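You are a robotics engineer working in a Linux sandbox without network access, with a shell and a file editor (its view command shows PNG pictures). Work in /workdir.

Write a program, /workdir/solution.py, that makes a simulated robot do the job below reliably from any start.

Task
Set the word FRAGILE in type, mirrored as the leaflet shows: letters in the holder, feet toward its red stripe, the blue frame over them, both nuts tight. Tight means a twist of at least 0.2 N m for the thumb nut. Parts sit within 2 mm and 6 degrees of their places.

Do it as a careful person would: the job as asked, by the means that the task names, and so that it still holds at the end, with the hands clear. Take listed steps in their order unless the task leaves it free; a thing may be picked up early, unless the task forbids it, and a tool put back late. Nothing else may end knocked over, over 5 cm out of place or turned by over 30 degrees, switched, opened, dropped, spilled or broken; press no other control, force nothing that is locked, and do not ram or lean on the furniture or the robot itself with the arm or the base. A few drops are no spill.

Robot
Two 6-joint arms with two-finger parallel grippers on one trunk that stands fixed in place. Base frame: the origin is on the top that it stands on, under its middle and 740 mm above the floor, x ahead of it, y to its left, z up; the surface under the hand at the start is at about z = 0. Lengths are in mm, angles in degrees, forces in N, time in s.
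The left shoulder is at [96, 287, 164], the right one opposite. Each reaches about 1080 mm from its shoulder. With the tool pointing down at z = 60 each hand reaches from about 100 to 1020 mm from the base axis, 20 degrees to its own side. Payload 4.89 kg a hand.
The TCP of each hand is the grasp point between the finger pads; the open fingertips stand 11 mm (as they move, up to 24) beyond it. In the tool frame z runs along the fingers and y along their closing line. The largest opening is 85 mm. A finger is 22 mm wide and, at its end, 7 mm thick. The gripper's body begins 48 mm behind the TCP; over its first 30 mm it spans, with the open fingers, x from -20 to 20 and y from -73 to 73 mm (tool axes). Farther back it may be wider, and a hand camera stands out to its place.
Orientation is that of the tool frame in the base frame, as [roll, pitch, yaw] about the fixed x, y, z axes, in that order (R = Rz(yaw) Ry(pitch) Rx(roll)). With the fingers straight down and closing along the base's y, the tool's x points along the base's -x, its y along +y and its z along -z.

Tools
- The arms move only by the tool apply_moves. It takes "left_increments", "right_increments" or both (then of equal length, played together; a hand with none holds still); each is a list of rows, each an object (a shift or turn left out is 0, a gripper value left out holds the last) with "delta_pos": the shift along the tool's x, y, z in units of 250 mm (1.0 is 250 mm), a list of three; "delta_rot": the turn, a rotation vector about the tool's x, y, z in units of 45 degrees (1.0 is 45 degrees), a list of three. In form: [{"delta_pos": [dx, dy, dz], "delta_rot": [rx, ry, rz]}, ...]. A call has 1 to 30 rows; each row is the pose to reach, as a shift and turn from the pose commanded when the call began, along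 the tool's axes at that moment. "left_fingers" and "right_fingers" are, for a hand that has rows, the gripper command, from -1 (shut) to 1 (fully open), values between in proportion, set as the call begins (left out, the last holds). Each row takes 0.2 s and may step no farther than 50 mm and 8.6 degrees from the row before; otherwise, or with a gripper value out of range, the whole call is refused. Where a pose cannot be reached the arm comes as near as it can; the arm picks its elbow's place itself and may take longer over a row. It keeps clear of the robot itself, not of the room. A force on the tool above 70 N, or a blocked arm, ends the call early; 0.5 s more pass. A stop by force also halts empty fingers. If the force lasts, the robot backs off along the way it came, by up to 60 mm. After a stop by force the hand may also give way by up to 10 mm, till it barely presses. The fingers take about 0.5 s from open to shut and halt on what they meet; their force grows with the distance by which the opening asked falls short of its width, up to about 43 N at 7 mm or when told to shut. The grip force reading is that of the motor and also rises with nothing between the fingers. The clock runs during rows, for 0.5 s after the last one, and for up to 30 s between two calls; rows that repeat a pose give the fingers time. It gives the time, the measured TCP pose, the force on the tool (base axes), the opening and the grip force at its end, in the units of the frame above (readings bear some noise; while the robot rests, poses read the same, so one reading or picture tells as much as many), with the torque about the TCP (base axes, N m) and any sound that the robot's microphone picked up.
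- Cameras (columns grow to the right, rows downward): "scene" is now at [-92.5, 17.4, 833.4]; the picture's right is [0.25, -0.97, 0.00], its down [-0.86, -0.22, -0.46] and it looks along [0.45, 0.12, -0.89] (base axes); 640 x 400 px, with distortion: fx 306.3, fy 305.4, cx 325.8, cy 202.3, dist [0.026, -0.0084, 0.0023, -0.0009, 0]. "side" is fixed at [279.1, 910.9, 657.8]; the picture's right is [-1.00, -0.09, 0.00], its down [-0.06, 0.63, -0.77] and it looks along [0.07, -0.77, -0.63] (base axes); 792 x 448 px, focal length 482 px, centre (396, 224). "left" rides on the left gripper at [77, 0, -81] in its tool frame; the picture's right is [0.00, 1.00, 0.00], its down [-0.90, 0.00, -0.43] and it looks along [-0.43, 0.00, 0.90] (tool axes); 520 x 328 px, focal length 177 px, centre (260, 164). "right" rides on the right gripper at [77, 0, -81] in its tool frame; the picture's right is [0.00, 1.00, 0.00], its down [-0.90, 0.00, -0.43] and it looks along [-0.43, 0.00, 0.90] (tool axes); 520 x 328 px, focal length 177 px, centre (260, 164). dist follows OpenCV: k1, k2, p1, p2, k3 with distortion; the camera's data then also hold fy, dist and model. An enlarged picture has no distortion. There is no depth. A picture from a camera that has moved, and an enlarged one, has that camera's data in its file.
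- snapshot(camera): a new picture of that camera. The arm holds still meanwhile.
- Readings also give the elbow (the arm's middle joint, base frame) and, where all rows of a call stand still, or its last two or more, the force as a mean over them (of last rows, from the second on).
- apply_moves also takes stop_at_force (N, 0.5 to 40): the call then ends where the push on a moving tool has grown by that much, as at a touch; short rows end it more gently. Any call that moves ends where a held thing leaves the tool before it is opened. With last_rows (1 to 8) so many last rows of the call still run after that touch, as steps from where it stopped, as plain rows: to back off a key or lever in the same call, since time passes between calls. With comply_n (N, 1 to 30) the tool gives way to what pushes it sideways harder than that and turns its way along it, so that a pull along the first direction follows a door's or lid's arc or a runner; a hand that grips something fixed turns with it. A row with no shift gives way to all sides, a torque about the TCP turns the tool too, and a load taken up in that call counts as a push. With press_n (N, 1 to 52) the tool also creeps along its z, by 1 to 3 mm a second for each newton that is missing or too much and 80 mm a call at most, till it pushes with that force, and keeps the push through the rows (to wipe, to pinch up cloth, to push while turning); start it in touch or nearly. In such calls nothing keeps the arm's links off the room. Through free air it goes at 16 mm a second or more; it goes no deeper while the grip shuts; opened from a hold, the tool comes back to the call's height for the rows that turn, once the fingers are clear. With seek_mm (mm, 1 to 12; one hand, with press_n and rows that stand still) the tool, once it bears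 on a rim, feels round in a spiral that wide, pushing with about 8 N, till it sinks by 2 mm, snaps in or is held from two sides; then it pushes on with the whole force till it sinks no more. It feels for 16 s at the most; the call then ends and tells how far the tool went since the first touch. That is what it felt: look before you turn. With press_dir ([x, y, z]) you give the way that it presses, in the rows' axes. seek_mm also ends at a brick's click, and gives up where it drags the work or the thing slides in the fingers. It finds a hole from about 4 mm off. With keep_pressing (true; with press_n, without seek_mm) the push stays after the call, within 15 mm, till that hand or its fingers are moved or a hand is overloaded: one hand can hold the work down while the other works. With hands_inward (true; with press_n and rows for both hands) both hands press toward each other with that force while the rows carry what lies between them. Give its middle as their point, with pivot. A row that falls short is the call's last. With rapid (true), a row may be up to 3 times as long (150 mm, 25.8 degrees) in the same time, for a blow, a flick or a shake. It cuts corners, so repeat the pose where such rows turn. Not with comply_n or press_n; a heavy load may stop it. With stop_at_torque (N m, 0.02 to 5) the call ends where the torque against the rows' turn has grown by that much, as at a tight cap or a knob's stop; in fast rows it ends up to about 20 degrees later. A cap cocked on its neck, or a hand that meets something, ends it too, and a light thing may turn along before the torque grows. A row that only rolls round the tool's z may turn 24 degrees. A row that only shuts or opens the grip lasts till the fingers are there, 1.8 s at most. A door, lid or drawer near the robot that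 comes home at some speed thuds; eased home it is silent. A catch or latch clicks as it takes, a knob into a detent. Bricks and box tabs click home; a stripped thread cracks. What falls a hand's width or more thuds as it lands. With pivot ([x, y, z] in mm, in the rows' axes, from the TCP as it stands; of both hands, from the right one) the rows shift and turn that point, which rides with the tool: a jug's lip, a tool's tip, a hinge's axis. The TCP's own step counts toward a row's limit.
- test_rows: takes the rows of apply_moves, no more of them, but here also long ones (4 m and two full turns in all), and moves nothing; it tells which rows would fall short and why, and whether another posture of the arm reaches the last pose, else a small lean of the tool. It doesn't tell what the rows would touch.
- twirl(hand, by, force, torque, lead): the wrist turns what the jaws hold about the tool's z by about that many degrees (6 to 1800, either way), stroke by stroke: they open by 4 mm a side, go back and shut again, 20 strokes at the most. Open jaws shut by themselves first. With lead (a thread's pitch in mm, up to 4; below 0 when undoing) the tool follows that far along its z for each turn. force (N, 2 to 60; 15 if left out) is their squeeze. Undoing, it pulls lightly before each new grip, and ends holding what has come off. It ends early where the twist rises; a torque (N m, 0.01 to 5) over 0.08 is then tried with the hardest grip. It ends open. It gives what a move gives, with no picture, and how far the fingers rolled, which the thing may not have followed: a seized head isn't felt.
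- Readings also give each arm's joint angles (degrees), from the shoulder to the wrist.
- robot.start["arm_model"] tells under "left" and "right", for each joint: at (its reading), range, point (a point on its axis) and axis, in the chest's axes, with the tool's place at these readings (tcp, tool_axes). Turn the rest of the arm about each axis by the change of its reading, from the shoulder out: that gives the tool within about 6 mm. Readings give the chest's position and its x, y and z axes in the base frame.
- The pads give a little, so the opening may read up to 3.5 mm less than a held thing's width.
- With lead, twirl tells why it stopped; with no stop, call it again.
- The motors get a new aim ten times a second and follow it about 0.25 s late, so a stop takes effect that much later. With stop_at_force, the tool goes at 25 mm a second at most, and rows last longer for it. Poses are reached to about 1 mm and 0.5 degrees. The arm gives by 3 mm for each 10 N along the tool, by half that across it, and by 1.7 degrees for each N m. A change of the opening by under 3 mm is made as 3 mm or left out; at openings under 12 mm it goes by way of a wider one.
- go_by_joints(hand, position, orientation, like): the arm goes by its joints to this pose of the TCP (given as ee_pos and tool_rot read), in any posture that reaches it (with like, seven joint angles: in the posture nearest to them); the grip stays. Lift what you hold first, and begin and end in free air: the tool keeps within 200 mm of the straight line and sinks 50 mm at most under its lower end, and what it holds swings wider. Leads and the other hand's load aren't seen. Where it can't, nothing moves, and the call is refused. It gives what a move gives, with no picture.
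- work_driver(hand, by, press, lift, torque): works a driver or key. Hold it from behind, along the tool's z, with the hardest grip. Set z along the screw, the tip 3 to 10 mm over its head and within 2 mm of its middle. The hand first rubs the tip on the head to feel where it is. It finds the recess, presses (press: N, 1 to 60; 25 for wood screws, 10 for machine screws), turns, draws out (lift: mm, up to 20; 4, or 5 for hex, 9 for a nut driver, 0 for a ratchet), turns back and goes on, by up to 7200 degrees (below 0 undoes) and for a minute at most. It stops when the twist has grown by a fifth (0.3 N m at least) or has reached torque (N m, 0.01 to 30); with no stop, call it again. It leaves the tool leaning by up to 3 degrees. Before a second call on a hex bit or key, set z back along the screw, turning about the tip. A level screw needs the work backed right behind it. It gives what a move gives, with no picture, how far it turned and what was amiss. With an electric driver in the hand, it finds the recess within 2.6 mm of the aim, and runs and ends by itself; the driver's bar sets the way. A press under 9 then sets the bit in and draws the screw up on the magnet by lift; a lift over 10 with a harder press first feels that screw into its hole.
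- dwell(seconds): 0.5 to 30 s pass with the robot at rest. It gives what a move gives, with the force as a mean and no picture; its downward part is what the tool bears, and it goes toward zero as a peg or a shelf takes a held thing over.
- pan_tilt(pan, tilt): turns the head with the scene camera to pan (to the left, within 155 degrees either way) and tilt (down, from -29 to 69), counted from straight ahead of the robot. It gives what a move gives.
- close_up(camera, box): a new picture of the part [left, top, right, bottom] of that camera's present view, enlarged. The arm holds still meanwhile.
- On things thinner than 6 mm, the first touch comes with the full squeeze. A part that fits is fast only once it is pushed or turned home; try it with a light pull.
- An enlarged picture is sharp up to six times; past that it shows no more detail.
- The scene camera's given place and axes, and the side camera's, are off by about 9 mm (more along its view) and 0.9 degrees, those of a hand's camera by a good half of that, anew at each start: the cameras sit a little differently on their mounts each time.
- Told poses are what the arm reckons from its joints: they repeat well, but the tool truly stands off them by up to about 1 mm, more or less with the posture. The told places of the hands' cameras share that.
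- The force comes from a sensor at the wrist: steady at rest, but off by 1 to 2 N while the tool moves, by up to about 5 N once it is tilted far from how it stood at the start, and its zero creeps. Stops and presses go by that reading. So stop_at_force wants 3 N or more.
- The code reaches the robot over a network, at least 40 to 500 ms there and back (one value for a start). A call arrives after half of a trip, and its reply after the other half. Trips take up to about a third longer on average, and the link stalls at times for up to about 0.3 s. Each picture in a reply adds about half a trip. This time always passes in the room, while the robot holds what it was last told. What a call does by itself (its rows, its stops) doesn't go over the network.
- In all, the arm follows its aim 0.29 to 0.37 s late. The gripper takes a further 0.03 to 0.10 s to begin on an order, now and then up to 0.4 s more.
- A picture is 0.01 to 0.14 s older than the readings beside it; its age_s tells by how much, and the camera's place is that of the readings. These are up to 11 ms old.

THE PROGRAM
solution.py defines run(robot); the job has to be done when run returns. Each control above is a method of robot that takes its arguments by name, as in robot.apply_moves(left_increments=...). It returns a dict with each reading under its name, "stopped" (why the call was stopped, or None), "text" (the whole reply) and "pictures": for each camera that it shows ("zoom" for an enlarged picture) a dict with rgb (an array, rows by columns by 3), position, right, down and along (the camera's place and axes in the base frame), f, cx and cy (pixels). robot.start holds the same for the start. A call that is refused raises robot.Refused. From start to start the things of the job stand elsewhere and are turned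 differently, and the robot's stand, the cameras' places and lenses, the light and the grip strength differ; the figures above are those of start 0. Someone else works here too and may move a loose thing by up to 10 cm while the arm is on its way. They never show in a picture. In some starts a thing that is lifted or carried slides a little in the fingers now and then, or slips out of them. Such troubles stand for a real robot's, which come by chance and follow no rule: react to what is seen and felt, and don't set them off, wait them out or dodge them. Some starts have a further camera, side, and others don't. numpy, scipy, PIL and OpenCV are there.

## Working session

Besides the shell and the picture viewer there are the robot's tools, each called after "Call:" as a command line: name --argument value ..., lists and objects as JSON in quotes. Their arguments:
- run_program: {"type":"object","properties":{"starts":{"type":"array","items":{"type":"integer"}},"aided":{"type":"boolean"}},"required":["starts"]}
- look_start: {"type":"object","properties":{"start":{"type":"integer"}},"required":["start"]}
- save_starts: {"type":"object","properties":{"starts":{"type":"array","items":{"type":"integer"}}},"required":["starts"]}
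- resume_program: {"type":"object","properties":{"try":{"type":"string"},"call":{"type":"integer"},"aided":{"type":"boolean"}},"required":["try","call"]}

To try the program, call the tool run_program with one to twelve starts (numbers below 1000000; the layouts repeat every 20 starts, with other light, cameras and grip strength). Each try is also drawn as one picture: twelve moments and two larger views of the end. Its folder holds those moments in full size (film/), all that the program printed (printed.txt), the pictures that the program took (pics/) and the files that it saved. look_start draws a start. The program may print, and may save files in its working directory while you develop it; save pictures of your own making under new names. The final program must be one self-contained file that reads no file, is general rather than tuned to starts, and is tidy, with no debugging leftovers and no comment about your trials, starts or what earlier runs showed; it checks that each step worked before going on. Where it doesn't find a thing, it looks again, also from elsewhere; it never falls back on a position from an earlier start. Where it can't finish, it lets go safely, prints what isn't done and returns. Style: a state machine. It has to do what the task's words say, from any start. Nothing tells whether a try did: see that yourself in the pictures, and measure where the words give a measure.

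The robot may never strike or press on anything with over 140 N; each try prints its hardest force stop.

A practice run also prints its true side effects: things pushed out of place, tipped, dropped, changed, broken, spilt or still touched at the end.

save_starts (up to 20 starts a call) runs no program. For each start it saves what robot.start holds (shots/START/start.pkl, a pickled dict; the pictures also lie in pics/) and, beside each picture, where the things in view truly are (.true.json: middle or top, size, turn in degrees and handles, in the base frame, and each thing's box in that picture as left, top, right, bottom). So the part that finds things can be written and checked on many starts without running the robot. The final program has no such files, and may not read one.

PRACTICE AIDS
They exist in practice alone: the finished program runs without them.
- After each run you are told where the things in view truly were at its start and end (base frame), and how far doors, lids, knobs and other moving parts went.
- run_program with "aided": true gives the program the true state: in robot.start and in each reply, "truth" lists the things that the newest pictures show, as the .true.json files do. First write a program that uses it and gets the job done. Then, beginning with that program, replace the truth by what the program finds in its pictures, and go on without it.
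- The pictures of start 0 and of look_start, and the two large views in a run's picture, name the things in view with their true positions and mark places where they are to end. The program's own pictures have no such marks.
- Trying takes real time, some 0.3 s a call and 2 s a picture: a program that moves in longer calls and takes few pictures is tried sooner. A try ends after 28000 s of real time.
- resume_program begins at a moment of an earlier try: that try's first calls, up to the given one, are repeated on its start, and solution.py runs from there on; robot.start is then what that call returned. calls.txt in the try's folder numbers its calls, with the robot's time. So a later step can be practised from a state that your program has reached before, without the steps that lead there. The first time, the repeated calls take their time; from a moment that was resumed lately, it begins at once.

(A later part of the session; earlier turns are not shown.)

```bash
cd /workdir/dev; cat parts/30_shapes.py parts/32_match.py
```

```text
# ---------------------------------------------------------------- shapes

BRONZE, BRASS, STEEL, STUD, DIVIDER, BLUE, BLACK = range(7)
CREASES = np.array([0.6, 0.4, 0.5, 0.0, 0.2, 0.5, 0.0])    # how well an edge shows between two faces of one stuff

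PITCH, FLOOR, PAD_TOP, STUD_PLACE, STUD_TOP = 24.0, 14.0, 23.0, 123.0, 40.0
PLATE_TOP, LETTER_HEIGHT, FRAME_HEIGHT, NUT_HEIGHT, BOARD_HEIGHT = 33.0, 36.0, 8.0, 13.0, 6.0


def oblong(x0, x1, y0, y1):
    return [(x0, y0), (x1, y0), (x1, y1), (x0, y1)]


def ring(radius, x=0.0, sides=12):
    return [radius * level(360 * k / sides)[:2] + (x, 0) for k in range(sides)]


def prism(outline, bottom, top, stuff):
    return np.array([(x, y, z) for z in (bottom, top) for x, y in outline], float), stuff


class Shape:
    """Convex solids, each given as (corners, stuff), with points along their edges."""

    def __init__(self, solids, spacing=2.0):
        self.solids = solids
        self.corners = np.vstack([corners for corners, _ in solids])
        self.middle = (self.corners.min(0) + self.corners.max(0)) / 2
        self.stuffs = np.array([stuff for _, stuff in solids])
        faces, samples = [], []
        for corners, _ in solids:
            planes = np.unique(np.round(ConvexHull(corners).equations, 5), axis=0)
            faces.append(planes)
            on = (np.abs(corners @ planes[:, :3].T + planes[:, 3]) < 0.01).astype(int)
            for a, b in corners[np.argwhere(np.triu(on @ on.T, 1) >= 2)]:
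                count = int(round(length(b - a) / spacing + 0.15))
                samples += [np.r_[a + (b - a) * (k + 0.5) / count, (b - a) / count] for k in range(count)]
        self.planes = np.array([np.resize(planes, (max(map(len, faces)), 4)) for planes in faces])
        self.points, self.steps = np.hsplit(np.array(samples), 2)

    def boxes(self, pose, radius=0.0):
        """Its solids as blocks for a Room."""
        return [(pose @ shift(*(corners.max(0) + corners.min(0)) / 2), np.ptp(corners, axis=0) / 2, radius)
                for corners, stuff in self.solids if stuff not in (BLACK, DIVIDER)]

    def placed(self, pose):
        return [(moved(pose, corners), stuff) for corners, stuff in self.solids]

    def strike(self, eye, targets):
        """Where rays from the eye through the targets first meet it: share of the way, stuff and normal."""
        normals = self.planes[..., :3].astype(np.float32)
        rate = ((targets - eye).astype(np.float32) @ normals.reshape(-1, 3).T).reshape(-1, *normals.shape[:2])
        share = -(normals @ eye + self.planes[..., 3]).astype(np.float32) / np.where(rate == 0, 1e-9, rate)
        entries = np.where(rate < 0, share, 0)
        entry = entries.max(2)
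        entry[(entry > np.where(rate < 0, 9, share).min(2)) | (entry <= 0)] = 9
        rays, solid = np.arange(len(targets)), entry.argmin(1)
        share = entry[rays, solid]
        return share, np.where(share < 9, self.stuffs[solid], -1), normals[solid, entries[rays, solid].argmax(1)]

    def outline(self, pose, view, screens=()):
        """Edge points that show in the view, their steps along the edge, and their weights."""
        eye = moved(inv(pose), view.eye)
        inside = view.shows(moved(pose, self.points), screens)
        points, steps = self.points[inside], self.steps[inside]
        aside = np.cross(steps, unit(points - eye))
        (near, stuff, normal), (near2, stuff2, normal2) = (
            self.strike(eye, points + side * unit(aside)) for side in (-0.12, 0.12))
        distance = length(points - eye)
        crease = ((normal * normal2).sum(1) < 0.8) | (np.abs(near - near2) * distance > 3)
        weights = np.where(stuff != stuff2, 1, crease * CREASES[stuff]) * length(aside)
        weights *= np.abs(np.minimum(near, near2) - 1) * distance < 1.2
        return points[weights > 0.1], steps[weights > 0.1], weights[weights > 0.1]


STEM, MIDDLE_STEM = oblong(4, 8, -10, 10), oblong(-2, 2, -10, 10)
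TOP_BAR, MIDDLE_BAR, FOOT_BAR = oblong(-8, 8, 6, 10), oblong(-5, 8, -2, 2), oblong(-8, 8, -10, -6)
BOWL = [oblong(-4, 8, 6, 10), oblong(-4, 8, -2, 2), [(-4, 10), (-8, 7), (-8, 1), (-4, -2)]]
GLYPHS = {    # mirrored, as they stand on the type
    'F': [STEM, TOP_BAR, MIDDLE_BAR],
    'R': [STEM, *BOWL, [(-4.2, -2), (-0.3, -2), (-4, -10), (-8, -10)]],
    'A': [[(-8, -10), (-2, 10), (2, 10), (-4, -10)], [(8, -10), (2, 10), (-2, 10), (4, -10)], oblong(-4, 4, -6, -2)],
    'G': [oblong(-7, 4, 6, 10), [(4, 10), (8, 6.5), (8, -6.5), (4, -10)], oblong(-4, 4, -10, -6),
          [(-4, -10), (-8, -7), (-8, 1), (-4, 1)], oblong(-5, 0, -2.2, 1)],
    'I': [MIDDLE_STEM],
    'L': [STEM, FOOT_BAR],
    'E': [STEM, TOP_BAR, MIDDLE_BAR, FOOT_BAR],
    'P': [STEM, *BOWL],
    'T': [MIDDLE_STEM, TOP_BAR],
}
TYPE_BODY = [prism(oblong(-10.3, 10.3, -17.7, 17.7), 0, 8, BRONZE), prism(oblong(-10.3, 10.3, -12.4, 12.4), 8, 31, BRONZE),
             prism(oblong(-9.5, 9.5, -11.6, 11.6), 31, PLATE_TOP, BRASS)]
SHAPES = {name: Shape(TYPE_BODY + [prism(stroke, PLATE_TOP, LETTER_HEIGHT, BLACK) for stroke in strokes])
          for name, strokes in GLYPHS.items()}
SHAPES['letter'] = Shape(TYPE_BODY)
SHAPES['nut'] = Shape([prism(ring(13), 4, NUT_HEIGHT, BRASS), prism(ring(7), 0, 4, BRASS),
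                       prism(ring(3.2), -0.05, NUT_HEIGHT + 0.05, BLACK)])


def frame_solids():
    """The frame: x runs along it, and its window is bevelled underneath."""
    def section(inner, outer):
        return (outer, 0), (outer, FRAME_HEIGHT), (inner, FRAME_HEIGHT), (inner, 1), (inner + 1.5, 0)

    solids = []
    for s in (-1, 1):
        solids.append((np.array([(x, s * y, z) for x in (-136, 136) for y, z in section(13.5, 23.9)]), BLUE))
        solids.append((np.array([(s * x, y, z) for y in (-18, 18) for x, z in section(84.9, 136)]), BLUE))
        solids.append(prism(ring(3.8, s * STUD_PLACE), -0.05, FRAME_HEIGHT + 0.05, BLACK))
    return solids


def holder_solids():
    """The holder: x runs along it and its red stripe is on the side toward -y."""
    solids = [prism(oblong(-139.1, 139.1, -26.9, 26.9), 0, FLOOR, STEEL)]
    for s in (-1, 1):
        solids.append(prism(oblong(s * 111.2, s * 134.5, -21.8, 21.8), FLOOR, PAD_TOP, STEEL))
        rail = ((18.25, FLOOR), (25.4, FLOOR), (25.4, 21.3), (19.3, 21.3), (18.25, 18.3))
        solids.append((np.array([(x, s * y, z) for x in (-83.9, 83.9) for y, z in rail]), STEEL))
        stud = ((3, PAD_TOP), (3, STUD_TOP - 1), (2.1, STUD_TOP))
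        solids.append((np.array([(*spot, z) for radius, z in stud for spot in ring(radius, s * STUD_PLACE, 8)]), STUD))
    for k in range(len(WORD) + 1):
        roof = ((-1.2, FLOOR), (1.2, FLOOR), (1.2, 17.4), (0, 20.3), (-1.2, 17.4))
        solids.append((np.array([((k - 3.5) * PITCH + x, y, z) for y in (-19, 19) for x, z in roof]), DIVIDER))
    return solids


SHAPES['frame'] = Shape(frame_solids(), 3.0)
SHAPES['holder'] = Shape(holder_solids(), 3.5)


def finger_reach(opening):
    """How far the fingertips stand beyond the TCP."""
    return 11.1 + 0.96 * (np.sqrt(57.15 ** 2 - (opening / 2 - 4.9) ** 2) - 43.04)


def finger_pads(opening):
    """The two pads in the tool frame."""
    tip = finger_reach(opening)
    face = [(s * x, tip - back) for s in (-1, 1) for x, back in ((11.1, 37.5), (11.1, 3.7), (8, 0))]
    return Shape([(np.array([(x, s * (opening / 2 + y), z) for x, z in face for y in layer]), stuff)
                  for s in (-1, 1) for layer, stuff in (((0.1, 1.3), BLACK), ((1.3, 6.4), STEEL))], 1.5)


def finger_screen(opening):
    """All of the hand that its camera sees, drawn generously, in the tool frame."""
    tip, half = finger_reach(opening), opening / 2
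    pad = [(11.7, half - 0.4, half + 7, tip + 0.5), (11.7, half - 0.4, half + 12, tip - 12),
           (11.7, half - 0.4, half + 16, tip - 39)]
    links = [(20, half + 3, half + 13, tip - 38), (20, half - 1, half + 36, tip - 46), (20, 0, 73, -75)]
    return Shape([(np.array([(x * wide, s * y, z) for wide, *ys, z in sections for x in (-1, 1) for y in ys]), BLACK)
                  for s in (-1, 1) for sections in (pad, links)], 9)


# ---------------------------------------------------------------- matching shapes to pictures

LEVEL = (5, 5, 0.01, 0.01, 0.01, 3)    # the spread of something that lies flat on the table
FIXED = (0.001,) * 6


def edge_offsets(view, points, steps, reach):
    """For edge points in the base frame: the picture's normals, the nearest good edge along them and its strength."""
    pixels = view.pixels(points)
    along = unit(view.pixels(points + 0.05 * steps) - pixels)
    normals = along[:, ::-1] * (1, -1)
    scale = view.focal / moved(inv(view.pose), points)[:, 2]
    span = np.maximum(reach * scale, 1.5)
    offsets = np.arange(-np.ceil(span.max()) - 1, np.ceil(span.max()) + 1.1, 0.5)
    line = pixels[:, None] + normals[:, None] * offsets[:, None] - 0.5
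    profile = sum(cv2.remap(view.tones, (line + side * along[:, None]).astype(np.float32), None, cv2.INTER_LINEAR,
                            borderMode=cv2.BORDER_REPLICATE) for side in (-1.5, 0, 1.5)) / 3
    slope = length(np.exp(profile[:, 2:]) - np.exp(profile[:, :-2]))
    before, here, after = slope[:, :-2], slope[:, 1:-1], slope[:, 2:]
    peaks = offsets[2:-2] + 0.25 * np.clip((before - after) / np.minimum(before - 2 * here + after, -1e-6), -1, 1)
    contrast = length(profile[:, 3:-1] - profile[:, 1:-3])
    strength = contrast ** 2 / (contrast ** 2 + 0.05 ** 2) * (here > before) * (here >= after)
    merit = strength * contrast ** 0.25 * np.exp(-0.5 * (peaks / (0.6 * span[:, None])) ** 2)
    rows, best = np.arange(len(points)), merit.argmax(1)
    offset = peaks[rows, best]
    return normals, pixels + normals * offset[:, None], offset / scale, strength[rows, best] * (np.abs(offset) < span)


@dataclass(eq=False)
class Fit:
    pose: np.ndarray
    share: float       # of the edges that should show, the share that does
    evidence: float    # the length of edges that show, less a charge for those that don't


def fit(shape, pose, views, spread, reaches=(2.5, 1.5, 1.0, 0.7), basis=np.eye(4), camera=None, screens=()):
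    """Moves a shape onto the edges in the views.

    `spread` is how far it may be off along and about the axes of `basis`. A camera, if given, is corrected as well.
    """
    pivot = np.array(basis)
    pivot[:3, 3] = moved(pose, shape.middle)
    start, state = pose, np.zeros(12)
    mounted = untwist(camera.error) if camera else np.zeros(6)
    stiffness = 1 / np.r_[spread, camera.spread if camera else [1e-4] * 6] ** 2
    state[6:], outlines = mounted, []
    for count, reach in enumerate(reaches):
        if count % 2 == 0:
            outlines = [(view, *shape.outline(pose, view, screens)) for view in views]
            outlines = [outline for outline in outlines if len(outline[1]) > 3]
        if not outlines:
            return Fit(pose, 0.0, 0.0)
        slopes, misses, weights = [], [], []
        for view, points, steps, weight in outlines:
            points, eye = moved(pose, points), view.pose
            normals, _, offset, strength = edge_offsets(view, points, steps @ pose[:3, :3].T, reach)
            seen = moved(inv(eye), points)
            push = np.c_[normals, -(normals * seen[:, :2]).sum(1) / seen[:, 2]]
            local = push @ eye[:3, :3].T @ pivot[:3, :3]
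            arm = (points - moved(pose, shape.middle)) @ pivot[:3, :3]
            slopes.append(np.c_[local, np.radians(np.cross(arm, local)), -push, -np.radians(np.cross(seen, push))])
            misses.append(offset)
            weights.append(weight * strength)
        slopes, misses, weights = np.vstack(slopes), np.concatenate(misses), np.concatenate(weights)
        step = np.zeros(12)
        for tolerance in (0.8, 0.5, 0.3, 0.3):
            trust = 2 * weights / (1 + ((misses - slopes @ step) / (tolerance * reach)) ** 2)
            step = np.linalg.solve(slopes.T * trust @ slopes + np.diag(stiffness),
                                   slopes.T * trust @ misses - stiffness * state)
        state += step
        pose = pivot @ twist(state[:6]) @ inv(pivot) @ start
        if camera:
            camera.error = twist(state[6:])
    shown = (weights * np.exp(-0.5 * ((misses - slopes @ step) / 0.45) ** 2)).sum()
    expected = sum(outline[3].sum() for outline in outlines)
    return Fit(pose, shown / expected, (shown - 0.35 * expected) / len(outlines))


class Patch:
    """A view laid onto a level square, with maps of how clearly edges run there in each of twelve directions."""

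    def __init__(self, view, centre, half, scale):
        self.view, self.centre, self.half, self.scale = view, centre, half, scale
        span = np.arange(-half, half, 1 / scale)
        points = grid(span, span) + centre
        self.tones = view.sample(points)
        dx, dy = np.gradient(cv2.GaussianBlur(self.tones, (0, 0), 0.8), axis=(0, 1))
        total = (dx * dx + dy * dy).sum(2)
        facing = ((dx * dx - dy * dy) + 2j * dx * dy).sum(2) / (total + 1e-9)
        clear = total / (total + 0.06 ** 2) * (view.margin(points) > 2)
        maps = [clear * np.maximum(-(facing * np.exp(-2j * np.pi * k / 12)).real, 0) ** 3 for k in range(12)]
        self.maps = [edges - 0.6 * cv2.blur(edges, (15, 15)) - 0.08 for edges in maps]

    def cells(self, points):
        return ((self.view.onto(points, self.centre[2]) - self.centre)[:, :2] + self.half) * self.scale

    def slide(self, shape, poses, reach, screens=()):
        """Slides a shape over the patch from each of the poses; gives the poses reached, the best first."""
        side = int(reach * self.scale)
        maps = np.pad(np.array(self.maps, np.float32), ((0, 0), (side, side), (side, side)))
        windows = np.lib.stride_tricks.sliding_window_view(maps, (2 * side + 1,) * 2, (1, 2))
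        results = []
        for pose in poses:
            points, steps, weights = shape.outline(pose, self.view, screens)
            cells = self.cells(moved(pose, points))
            along = self.cells(moved(pose, points + steps)) - cells
            ways = np.round(np.arctan2(along[:, 1], along[:, 0]) * 12 / np.pi).astype(int) % 12
            i, j = np.clip(np.round(cells).astype(int), 0, len(self.tones) - 1).T
            scores = np.tensordot(weights.astype(np.float32), windows[ways, i, j], 1)
            best = np.array(np.unravel_index(scores.argmax(), scores.shape))
            results.append((scores.max(), shift(*(best - side) / self.scale) @ pose))
        return [pose for _, pose in sorted(results, key=lambda result: -result[0])]


def locate(shape, pose, view, reach, turns=(0,), spread=(4, 4, 1, 0.3, 0.3, 2), screens=()):
    """Finds a long shape in one view within reach of a pose."""
    patch = Patch(view, moved(pose, shape.middle), 160 + reach, 1.2)
    for radius, ways in ((reach, turns), (4, (-1, -0.5, 0, 0.5, 1))):
        pose = patch.slide(shape, [pose @ turn(Z, way) for way in ways], radius, screens)[0]
    return fit(shape, pose, [view], spread, (2, 1.5, 1, 0.7), screens=screens)


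def calibrate(view, opening):
    """Finds how a hand camera truly sits from where it sees the finger pads; gives the share that matched."""
    camera, pads = view.camera, finger_pads(opening)
    view.told, view.screens, camera.error = camera.mount, [], np.eye(4)
    poses = [shift(z=z) @ turn(Z, roll) for z in range(-20, 21, 2) for roll in (-1, 0, 1)]
    camera.error = inv(Patch(view, pads.middle, 95, 2).slide(pads, poses, 22)[0] @ camera.mount) @ camera.mount
    return fit(pads, np.eye(4), [view], FIXED, (1.5, 1.5, 1, 1, 0.7, 0.5), camera=camera).share


def stripe_redness(pose, views):
    """How red the holder's side toward -y is, or None if no view shows that side."""
    points = moved(pose, grid(range(-80, 81, 8), [0]) + [0, -27, 6])
    tones = []
    for view in views:
        showing = (view.margin(points) > 3) & (unit(view.eye - points) @ -pose[:3, 1] > 0.12)
        tones += list(view.sample(points)[showing])
    return np.median(np.array(tones) @ [1, -1, 0]) if len(tones) > 3 else None
```

```bash
cd /workdir/dev; cat parts/33_recognise.py parts/34_overview.py parts/40_bench.py
```

```text
# ---------------------------------------------------------------- telling the small parts

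LOOSE, FLAT = (4, 4, 2.5, 5, 5, 5), (4, 4, 0.6, 0.2, 0.2, 5)
INK = (1, 0, -0.7)
FACE_POINTS = grid(np.arange(-9, 9.1, 0.5), np.arange(-11, 11.1, 0.5), PLATE_TOP)


@dataclass(eq=False)
class Sighting:
    kind: str    # a key of SHAPES; 'letter' is one whose face can't be read
    pose: np.ndarray
    share: float
    evidence: float
    inspected: bool = False    # by a hand camera

    @property
    def middle(self):
        return moved(self.pose, SHAPES[self.kind].middle)


def resting(shape, pose, spot):
    """A shape in this attitude with its middle over a spot and its lowest corner level with it."""
    return shift(*(spot - moved(pose, shape.middle))[:2], spot[2] - moved(pose, shape.corners)[:, 2].min()) @ pose


def tilted(pose, pivot, most, step):
    """The pose, and the poses that come of tilting it every way about a point."""
    span = np.arange(-most, most + 1, step)
    return [shift(*pivot) @ twist(np.r_[0, 0, 0, x, y, 0]) @ shift(*-pivot) @ pose
            for x in span for y in span if np.hypot(x, y) <= most + 0.3 * step]


def lustre(tones):
    """High on the bronze of a letter's face, low on its black stroke."""
    return np.float32(tones @ INK)


def face_matches(view, spot, reach):
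    """Letters standing near a spot whose faces match the view, as (score, name, pose), the best first."""
    scale, half, height, matches = 1.25, 24, 34.5, {}
    span = np.arange(-reach - half / scale, reach + half / scale, 1 / scale)
    for yaw in range(0, 360, 10):
        place = shift(*spot) @ turn(Z, yaw)
        seen = lustre(view.sample(moved(place, grid(span, span, height))))
        sight = moved(inv(place), view.eye) - height * Z

        def drawn(outlines, bottom, top):
            canvas = np.zeros((8 * half + 4,) * 2, np.float32)
            for outline in outlines:
                spots = np.vstack([outline + (height - z) * sight[:2] / sight[2] for z in (bottom, top)])
                cv2.fillConvexPoly(canvas, cv2.convexHull(np.int32(4 * (spots[:, ::-1] * scale + half) + 2)), 1)
            return cv2.resize(canvas, (2 * half + 1,) * 2, interpolation=cv2.INTER_AREA)

        body = np.maximum(drawn([oblong(-9, 9, -11, 11)], 20, PLATE_TOP), drawn([oblong(-8, 8, -10, 10)], 34, 36))
        mean, square = (cv2.matchTemplate(power, body, cv2.TM_CCORR) / body.sum() for power in (seen, seen * seen))
        deviation = np.sqrt(np.maximum(square - mean * mean, 0.005))
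        for name, strokes in GLYPHS.items():
            face = drawn(strokes, PLATE_TOP, LETTER_HEIGHT)
            darker = mean - cv2.matchTemplate(seen, face, cv2.TM_CCORR) / face.sum()
            scores = darker / deviation / np.sqrt(body.sum() / face.sum() - 1)
            i, j = np.unravel_index(scores.argmax(), scores.shape)
            if scores[i, j] > matches.get((name, yaw // 90), (-1,))[0]:
                matches[name, yaw // 90] = float(scores[i, j]), name, place @ shift(span[i + half], span[j + half])
    return sorted(matches.values(), key=lambda match: -match[0])


def read_face(pose, view):
    """The letter on the face of a piece of type as (score, lead over the next best, name, pose), or None."""
    eye, points = moved(inv(pose), view.eye), FACE_POINTS.reshape(-1, 3)
    if angle(unit(eye - PLATE_TOP * Z), Z) > 62 or view.shows(moved(pose, points)).mean() < 0.95:
        return None
    seen = lustre(view.sample(moved(pose, FACE_POINTS))).ravel()
    readings = []
    for name, way in itertools.product(GLYPHS, (0, 180)):
        if name != 'I' or not way:
            stuff = SHAPES[name].strike(moved(turn(Z, way), eye), moved(turn(Z, way), points))[1]
            face = cv2.GaussianBlur(np.float32(stuff != BLACK).reshape(FACE_POINTS.shape[:2]), (0, 0), 1)
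            readings.append((np.corrcoef(face.ravel(), seen)[0, 1], name, pose @ turn(Z, way)))
    (score, name, pose), (second, _, _) = sorted(readings, key=lambda reading: -reading[0])[:2]
    return score, score - second, name, pose


def tint(sighting, view):
    """Warmth and yellowness of the metal of a part, as the view shows it."""
    shape, eye = SHAPES[sighting.kind], moved(inv(sighting.pose), view.eye)
    points = shape.middle + 0.8 * (shape.points - shape.middle)
    points = moved(sighting.pose, points[shape.strike(eye, points)[1] != BLACK])
    red, green, blue = view.sample(points[None])[0].T
    return np.median(red - blue), np.percentile(green - blue, 30)


def flattened(shape, pose, eye):
    """Poses in which a part would rest flat on the table or a board and look much the same from the eye."""
    up = max((side * axis for axis in pose[:3, :3].T for side in (-1, 1)), key=lambda axis: axis[2])
    if angle(up, Z) > 28:
        return []
    corners = moved(pose, shape.corners)
    top = moved(pose, shape.middle) + up * np.ptp(corners @ up) / 2
    pose = shift(*top) @ turn(unit(cross(up, Z)), angle(up, Z)) @ shift(*-top) @ pose
    lowest = moved(pose, shape.corners)[:, 2].min()
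    return [shift(*(eye - top) * (height - lowest) / (eye - top)[2]) @ pose
            for height in (0, BOARD_HEIGHT) if abs(height - lowest) < 12]


def examine(kind, pose, views):
    """Fits a part to the views, taking it to rest flat unless it fits clearly better at a tilt."""
    shape, reaches = SHAPES[kind], (2, 1.5, 1, 0.7)
    free = fit(shape, pose, views, LOOSE, reaches)
    free.evidence = 0.92 * free.evidence - 3
    fits = [free] + [fit(shape, flat, views, FLAT, reaches) for flat in flattened(shape, free.pose, views[-1].eye)]
    best = max(fits, key=lambda found: found.evidence)
    return Sighting(kind, best.pose, best.share, best.evidence)


def best_of(sightings, count=1):
    return sorted(filter(None, sightings), key=lambda sighting: -sighting.evidence)[:count]


def retilted(sighting, patch, pivot):
    """The best fit of a part among all tilts about one of its points."""
    poses = patch.slide(SHAPES[sighting.kind], tilted(sighting.pose, moved(sighting.pose, pivot), 20, 5), 2)
    return best_of([sighting] + [examine(sighting.kind, pose, [patch.view]) for pose in poses[:2]])[0]


def named(sighting, view):
    """A sighting of a letter under the name that its face bears, or None if that can't be read."""
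    score, lead, name, pose = read_face(sighting.pose, view) or (0, 0, None, None)
    if score < 0.75 or lead < 0.04:
        return None
    return sighting if name == sighting.kind and gap(pose, sighting.pose)[1] < 90 else examine(name, pose, [view])


def recognise(view, spot, reach, taken=()):
    """The letter or nut that rests within reach of a spot and apart from the places taken, or None."""
    patch = Patch(view, spot + 17 * Z, reach + 40, 2)

    def tried(guesses):
        sightings = [examine(kind, pose, [view]) for kind, pose in guesses]
        return [found for found in sightings if all(length((found.middle - place)[:2]) > 17 for place in taken)]

    def lying(kind, attitudes, count):
        poses = [resting(SHAPES[kind], attitude, spot) for attitude in attitudes]
        return tried((kind, pose) for pose in patch.slide(SHAPES[kind], poses, reach)[:count])

    standing = tried((name, pose) for score, name, pose in face_matches(view, spot, reach)[:8] if score > 0.5)
    letters = best_of(named(retilted(found, patch, LETTER_HEIGHT * Z), view) for found in best_of(standing))
    if letters and letters[0].share > 0.62:
        return letters[0]
    attitudes = [turn(Z, 15), turn(X, 180), *tilted(np.eye(4), np.zeros(3), 45, 15)]
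    nuts = lying('nut', attitudes + [turn(level(way), 90) for way in range(0, 360, 15)], 5)
    for found in best_of(found for found in nuts if found.share > (0.6 if tint(found, view)[1] > 0.6 else 0.8)):
        return found    # glare can take the colour out of a nut, so a close match does without it
    fallen = [found for attitude in (turn(Y, 90), turn(Y, 74), turn(Y, 106), turn(X, 101), turn(X, 180))
              for found in lying('letter', [turn(Z, yaw) @ attitude for yaw in range(0, 360, 10)], 3)]
    fallen = [retilted(found, patch, SHAPES['letter'].middle) for found in best_of(fallen, 2) if found.share > 0.45]
    letters += [named(found, view) or found for found in fallen if tint(found, view)[0] > 0.28]
    return next((found for found in best_of(letters) if found.share > 0.6 and found.evidence > 45), None)


def fit_part(kind, pose, views, spread, basis=np.eye(4)):
    """Fits a part; the frame goes by its colour first, so that it doesn't catch on the edges of other things."""
    if kind != 'frame':
        return fit(SHAPES[kind], pose, views, spread, basis=basis)
    pose = fit(SHAPES[kind], pose, [view.bluish() for view in views], spread, (5, 4, 3, 2, 1.5, 1.5), basis).pose
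    return fit(SHAPES[kind], pose, views, spread, (1.3, 1, 0.7, 0.7), basis)


def best_fit(fits):
    return max(fits, key=lambda found: found.share)


def find_frame(pose, view, reach):
    """The frame within reach of a pose: lying much as expected, or else at any height and tilt."""
    shape, spread = SHAPES['frame'], (5, 5, 6, 4, 4, 2)
    patch = Patch(view.bluish(), moved(pose, shape.middle), 160 + reach, 1.2)
    pose = patch.slide(shape, [pose @ turn(Z, way) for way in range(-8, 9, 2)], reach)[0]
    found = fit_part('frame', pose, [view], spread)
    if found.share > 0.65:
        return found
    flat = levelled(pose)[:3, :3]
    guesses = [axes(flat[:, 0], Z, view.onto(pose[:3, 3], height)) @ twist(np.r_[0, 0, 0, roll, pitch, 0])
               for height in range(4, 60, 13) for roll in range(-60, 61, 15) for pitch in (-10, 0, 10)]
    fits = [fit_part('frame', guess, [view], spread) for guess in patch.slide(shape, guesses, 12)[:10]]
    return best_fit(fit_part('frame', best.pose, [view], spread) for best in (found, best_fit(fits)))


def refit(part, views, reach):
    """A part looked for anew within reach of its pose in the last view and fitted to all of them, or None."""
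    shape, view = SHAPES[part.kind], views[-1]
    if part.kind == 'frame':
        pose = fit(shape, find_frame(part.pose, view, reach).pose, views, (3, 3, 3, 2, 1, 1)).pose
    else:
        pose = Patch(view, part.middle, reach + 40, 2).slide(shape, [part.pose], reach)[0]
        pose = examine(part.kind, pose, views).pose
        for height in (0, BOARD_HEIGHT):
            rise = height - moved(pose, shape.corners)[:, 2].min()
            if abs(rise) < 2.5:
                pose = shift(*(view.eye - part.middle) * rise / (view.eye - part.middle)[2]) @ pose
    found = fit(shape, pose, [view], (2, 2, 0.01, 0.01, 0.01, 1), (1.5, 1, 0.7))
    return replace(part, pose=found.pose, share=found.share, evidence=found.evidence) if found.share > 0.45 else None


def in_fingers(kind, grip, view):
    """Fits a part that was taken with this grip, though it may since have slid down or swung between the pads."""
    shape, tool = SHAPES[kind], view.tool
    drops = {'frame': (0, 4), 'nut': range(0, 9, 2)}.get(kind, range(0, 19, 2))
    firm, slack = (1.5, 0.25, 1.5, 0.4, 0.4, 0.4), (3, 0.4, 3, 0.5, 3, 0.5)
    slid = best_fit(fit_part(kind, shift(z=-drop) @ tool @ inv(grip), [view], firm, tool) for drop in drops)
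    if slid.share > (0.65 if kind == 'frame' else 0.84):
        return slid
    swings = [shift(z=-drop) @ tool @ shift(z=18) @ turn(Y, way) @ shift(z=-18) @ inv(grip)
              for drop in drops[::2] for way in (0, *np.outer((3, 7, *range(12, 85, 8)), (-1, 1)).flat)]
    patch = Patch(view, moved(slid.pose, shape.middle), np.ptp(shape.corners) / 2 + 40, 2)
    swung = best_fit(fit_part(kind, pose, [view], slack, tool) for pose in patch.slide(shape, swings, 12)[:6])
    return swung if swung.share > slid.share + 0.06 else slid


# ---------------------------------------------------------------- the table from above

class Overview:
    """Views laid side by side onto the table top, sorted by colour."""
    STEP = 2.0
    POINTS = grid(np.arange(-40, 720, STEP), np.arange(-560, 680, STEP))

    def __init__(self, views):
        self.views = views
        margins = np.array([view.margin(self.POINTS[::4, ::4]) for view in views]).repeat(4, 1).repeat(4, 2)
        self.source, seen = margins.argmax(0), margins.max(0) > 8
        tones = np.zeros(self.POINTS.shape, np.float32)
        for k, view in enumerate(views):
            own = self.source == k
            for box in ndimage.find_objects(own.astype(int)):
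                tones[box][own[box]] = view.sample(self.POINTS[box])[own[box]]
        red, green, blue = np.moveaxis(cv2.GaussianBlur(tones, (0, 0), 0.8), 2, 0)
        table = seen & (red - green < np.percentile((red - green)[seen], 45))
        warmth, yellow = (tint - np.median(tint[table]) for tint in (red - green, green - blue))
        self.blue = seen & (yellow < -0.33) & (warmth < 0.05)
        self.warm = seen & (warmth > 0.1) & (warmth + yellow > 0.22)
        self.pale = seen & (warmth > 0.08) & ~self.warm
        self.table = seen & (np.abs(warmth) <= 0.08) & (np.abs(yellow) < 0.15)
        shade = cv2.morphologyEx(np.where(seen, blue, 0), cv2.MORPH_BLACKHAT, self.disc(64))
        self.spots = np.minimum(shade, 1.2) * cv2.dilate(np.uint8(self.warm), self.disc(10))

    def disc(self, width):
        return cv2.getStructuringElement(cv2.MORPH_ELLIPSE, (int(width / self.STEP) | 1,) * 2)

    def opened(self, mask, width):
        return cv2.morphologyEx(np.uint8(mask), cv2.MORPH_OPEN, np.ones((int(width / self.STEP) | 1,) * 2)) > 0

    def cell(self, points):
        cells = np.round((np.asarray(points)[..., :2] - self.POINTS[0, 0, :2]) / self.STEP).astype(int)
        return tuple(np.moveaxis(np.clip(cells, 0, np.array(self.source.shape) - 1), -1, 0))

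    def view_of(self, point):
        return self.views[self.source[self.cell(point)]]

    def covered(self, corners, grow):
        """The part of the table that a convex thing hides."""
        feet = self.view_of(corners.mean(0)).onto(corners, 0)
        hull = cv2.convexHull(np.int32((feet[:, :2] - self.POINTS[0, 0, :2])[:, ::-1] / self.STEP))
        return cv2.dilate(cv2.fillConvexPoly(np.zeros(self.source.shape, np.uint8), hull, 1), self.disc(2 * grow)) > 0

    def candidates(self, hidden):
        """Places where a small part may lie, the likeliest first."""
        blots = cv2.morphologyEx(self.spots * ~hidden, cv2.MORPH_OPEN, self.disc(10))
        strength = cv2.GaussianBlur(blots, (0, 0), 9 / self.STEP)
        peaks = (strength == cv2.dilate(strength, self.disc(24))) & (strength > 0.12)
        return self.POINTS[peaks][np.argsort(-strength[peaks])]

    def best_place(self, mask, boxes, yaws, height):
        """Where weighted boxes (weight, x0, x1, y0, y1) gather the most of a mask: the score and the pose."""
        step, side = 4.0, 380
        middle = self.POINTS.mean((0, 1))
        coarse = cv2.blur(np.float32(mask), (3, 3))
        best = -np.inf, None
        for yaw in yaws:
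            corner = shift(*middle) @ turn(Z, yaw) @ shift(-step * side / 2, -step * side / 2)
            onto = np.c_[corner[:2, :2] * step, corner[:2, 3] - self.POINTS[0, 0, :2]][::-1, [1, 0, 2]] / self.STEP
            turned = cv2.warpAffine(coarse, onto, (side, side), flags=cv2.INTER_LINEAR | cv2.WARP_INVERSE_MAP)
            score = sum(weight * np.roll(cv2.blur(turned, (round((y1 - y0) / step) | 1, round((x1 - x0) / step) | 1)),
                                         (-round((x0 + x1) / 2 / step), -round((y0 + y1) / 2 / step)), (0, 1))
                        for weight, x0, x1, y0, y1 in boxes)
            if score.max() > best[0]:
                best = score.max(), corner @ shift(*step * np.array(np.unravel_index(score.argmax(), score.shape)))
        score, pose = best
        pose[:2, 3] = self.view_of(pose[:3, 3]).onto(pose[:3, 3], height)[:2]
        return score, pose

    def bar(self, mask, half_length, half_width, height):
        """The place of a long thing that lies free."""
        boxes = [(1, -half_length, half_length, -half_width, half_width)]
        for s in (-1, 1):
            boxes.append((-0.35, -half_length, half_length, *sorted((s * (half_width + 6), s * (half_width + 26)))))
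            boxes.append((-0.1, *sorted((s * (half_length + 2), s * (half_length + 18))), -half_width, half_width))
        return self.best_place(mask, boxes, range(0, 180, 3), height)

    def leaflet(self):
        """The middle of the leaflet's foot, with x pointing behind it."""
        boxes = [(1, 0, 40, -205, 205), (-0.8, -36, -4, -205, 205), (-0.15, 0, 40, 225, 255), (-0.15, 0, 40, -255, -225)]
        return self.best_place(self.pale, boxes, range(-40, 41, 2), 0)


# ---------------------------------------------------------------- what lies where

NUTS, SPARES = ('first nut', 'second nut'), set(GLYPHS) - set(WORD)
STEPS = WORD, ['frame'], NUTS
PLACES = {name: shift((3 - k) * PITCH, 0, FLOOR) for k, name in enumerate(WORD)}
PLACES['frame'] = shift(z=PAD_TOP)
PLACES.update({label: shift(s * STUD_PLACE, 0, PAD_TOP + FRAME_HEIGHT) for label, s in zip(NUTS, (1, -1))})
SYMMETRY = {'I': (0, 180), 'frame': (0, 180), 'nut': range(0, 360, 30)}
LEAFLET = [(x, y, z) for x, z in ((0, 0), (173, 266)) for y in (-210, 210)]
RISER_HEIGHT = 18.0


def kind_of(label):
    return label.split()[-1]


def seats(label):
    """The poses, in the holder's frame, in which a part is right in its place."""
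    return [PLACES[label] @ turn(Z, way) for way in SYMMETRY.get(kind_of(label), (0,))]


class Bench:
    """What is known of the things on the table."""

    def __init__(self):
        self.holder = self.leaflet = self.risers = None
        self.assembly = SHAPES['holder']    # the holder with all that is fitted to it
        self.fitted = {}                    # poses in the holder's frame, by the labels of their places
        self.tight = set()
        self.loose = []
        self.unclear = []                   # spots where something may lie
        self.refuted = []                   # spots where a close look didn't bear out what was seen from afar
        self.bare = self.boards = None      # spots of bare table, and of the boards on it

    @property
    def wanted(self):
        """The empty places of the step that is next."""
        steps = ([label for label in step if label not in self.fitted] for step in STEPS)
        return next(filter(None, steps), [])

    def labels(self, part):
        return [label for label in self.wanted if kind_of(label) == part.kind]

    def needs(self, part):
        if part.kind == 'letter':
            return set(self.wanted) & set(WORD) and SPARES <= {other.kind for other in self.loose}
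        return self.labels(part)

    def record(self, label, pose):
        """Notes a part as fitted near this pose in the holder's frame, or with None as missing."""
        if pose is not None:
            play = (0, 0, 8 * (label not in self.tight)) if label in NUTS else (0.7, 0.7, 0)
            place = PLACES[label][:3, 3]
            pose = axes(pose[:3, 0], Z, np.clip(pose[:3, 3], place - np.multiply(play, (1, 1, 0)), place + play))
        self.fitted = {key: value for key, value in {**self.fitted, label: pose}.items() if value is not None}
        self.tight &= set(self.fitted)
        solids = [solid for key, value in self.fitted.items() for solid in SHAPES[kind_of(key)].placed(value)]
        self.assembly = Shape(SHAPES['holder'].solids + solids, 3.0)

    def screens(self, but=None):
        return [(SHAPES[kind_of(label)], self.holder @ pose) for label, pose in self.fitted.items() if label != but]

    def taken(self):
        """The middles of the small parts that are known."""
        return [moved(pose, shape.middle) for shape, pose in self.screens() if shape is not SHAPES['frame']] + [
            part.middle for part in self.loose if part.kind != 'frame']

    def replace(self, old, new):
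        self.loose = [part for part in self.loose if part is not old] + ([new] if new else [])

    def ground(self, point):
        """About how high a part would rest there."""
        x, y, _ = np.abs(moved(inv(self.holder), point))
        return (PAD_TOP + FRAME_HEIGHT if 'frame' in self.fitted else 17) if x < 140 and y < 30 else BOARD_HEIGHT / 2

    def on_boards(self, points):
        """Whether any of the points lies where a board is."""
        low = points[points[:, 2] < BOARD_HEIGHT + 0.5, None, :2]
        return (length(low - self.boards[:, :2]) < 4).any()

    def blocks(self, floor, without=None, assembly=True, doubt=6.0):
        """Everything on the table as blocks for a Room, over a floor of this height."""
        slope = self.leaflet @ turn(Y, -57) @ shift(160, 0, -100)
        blocks = [(shift(z=floor - 500), (3000, 3000, 500), 0),
                  (shift(-40, 0, 300), (20, 0, 500), 50),                    # the mast of the robot's head
                  (slope, (160, 210, 100), doubt),                           # the leaflet
                  (slope @ shift(y=860), (160, 250, 100), doubt + 15),       # that of the next bench
                  (self.leaflet @ shift(750), (500, 3000, 3000), doubt)]     # the wall behind them
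        if self.risers is not None:
            blocks += [(self.risers @ shift(s * 93), (14, 34, RISER_HEIGHT), 0) for s in (-1, 1)]
        if assembly and self.holder is not None:
            blocks += self.assembly.boxes(self.holder, 1)
        return blocks + [box for part in self.loose if part is not without for box in SHAPES[part.kind].boxes(part.pose, 1)]

    def find_leaflet(self, overview):
        """Gives the part of the table that the leaflet hides."""
        score, self.leaflet = overview.leaflet()
        if score < 0.3:
            raise Setback("the leaflet wasn't found")
        return overview.covered(moved(self.leaflet, LEAFLET), 6)

    def sight_holder(self, overview):
        """The holder's pose as the overview shows it, perhaps end for end."""
        hidden = self.find_leaflet(overview)
        mask = overview.blue if 'frame' in self.fitted else overview.pale
        guesses = [levelled(overview.bar(mask & ~hidden, 140, 30, self.assembly.middle[2])[1])]
        guesses += [] if self.holder is None else [self.holder]
        return max((locate(self.assembly, guess, overview.view_of(guess[:3, 3]), 12, (-3, -1.5, 0, 1.5, 3),
                           (5, 5, 10, 0.01, 0.01, 2)) for guess in guesses), key=lambda found: found.share).pose

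    def find_holder(self, pose, view, screens=()):
        """The fit of the holder, with all that is fitted to it, to a close view, or None."""
        spread = (2.5, 2.5, 1, 0.2, 0.2, 1)
        found = best_fit([fit(self.assembly, pose, [view], spread, screens=screens),
                          locate(self.assembly, pose, view, 6, (-1, 0, 1), spread, screens)])
        if found.share < 0.6:
            wider = locate(self.assembly, pose, view, 40, range(-6, 7, 2), spread, screens)
            found = wider if wider.share > found.share + 0.08 else found
        return found if found.share > 0.38 else None

    def list_parts(self, overview):
        """Finds the loose parts, the spots that stay unclear and the bare table."""
        hidden, self.loose, self.unclear = self.find_leaflet(overview), [], []
        large = overview.covered(moved(self.holder, self.assembly.corners), 2)
        score, pose = overview.bar(overview.blue & ~hidden, 136, 24, RISER_HEIGHT + 4)
        if 'frame' not in self.fitted and score > 0.3:
            self.loose.append(Sighting('frame', shift(z=RISER_HEIGHT) @ pose, 0, 0))
            self.risers = pose if self.risers is None else self.risers
            large |= overview.covered(moved(self.loose[0].pose, SHAPES['frame'].corners), 3)
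        self.collect(overview, hidden | large)
        if len(self.taken()) < len(GLYPHS) + len(NUTS):
            self.collect(overview, hidden)
        spots = grid(range(120, 600, 20), range(-300, 420, 20)).reshape(-1, 3)
        bare = ndimage.uniform_filter(np.float32(overview.table), int(64 / overview.STEP))
        self.bare = spots[bare[overview.cell(spots)] > 0.98]
        self.boards = overview.POINTS[::2, ::2][overview.opened(overview.warm, 8)[::2, ::2]]

    def collect(self, overview, hidden):
        """Adds the small parts that the overview shows beside those known."""
        tried = list(self.unclear)
        while len(tried) < 40:
            for shape, pose in self.screens() + [(SHAPES[part.kind], part.pose) for part in self.loose]:
                hidden = hidden | (shape is not SHAPES['frame'] and overview.covered(moved(pose, shape.corners), 3))
            for point in overview.candidates(hidden):
                view = overview.view_of(point)
                spot = view.onto(point, self.ground(view.onto(point, 30)) + 17) - 17 * Z
                behind, aside, _ = moved(inv(self.leaflet), spot)
                if all(length(spot - old) > 12 for old in tried) and (behind < 0 or abs(aside) > 215):
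                    break
            else:
                return
            tried.append(spot)
            part = recognise(view, spot, 26, self.taken())
            if part and all(length(part.middle - old) > 12 for old in self.refuted):
                self.loose.append(part)
            else:
                self.unclear.append(spot)

    def seated(self, label, views, read=True):
        """The pose of a part in the holder's frame if the views show it in its place, else None.

        A letter's face must not read wrong; with `read` it has to be legible as well.
        """
        kind = kind_of(label)
        shape, place = SHAPES[kind], self.holder @ PLACES[label]
        starts = [place @ shift(z=z) @ turn(Z, way) for z in (0, 3, 6) for way in (0, 15)] if kind == 'nut' else [place]
        screens = self.screens(but=label) + [(SHAPES['holder'], self.holder)]
        spread = (1.5, 1.5, 1.2, 0.7, 0.7, 8 if kind == 'nut' else 2)
        found = best_fit(fit(shape, start, views, spread, screens=screens) for start in starts)
        if kind in WORD:
            faces = filter(None, (read_face(found.pose, view) for view in views))
            score, _, name, facing = max(faces, key=lambda face: face[0], default=(0, 0, None, None))
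            if (read or score > 0.7) and (name != kind or gap(facing, found.pose)[1] > 90):
                return None
        ends = shape.middle + np.outer((-1, 1), X) * (100 if kind == 'frame' else 0)
        offset = np.abs(moved(inv(place) @ found.pose, ends) - ends).max(0)
        placed = all(offset < (2, 2, 8 if kind == 'nut' else 2.5)) and angle(found.pose[:3, 2], Z) < 5
        return inv(self.holder) @ found.pose if found.share > 0.47 and placed else None
```

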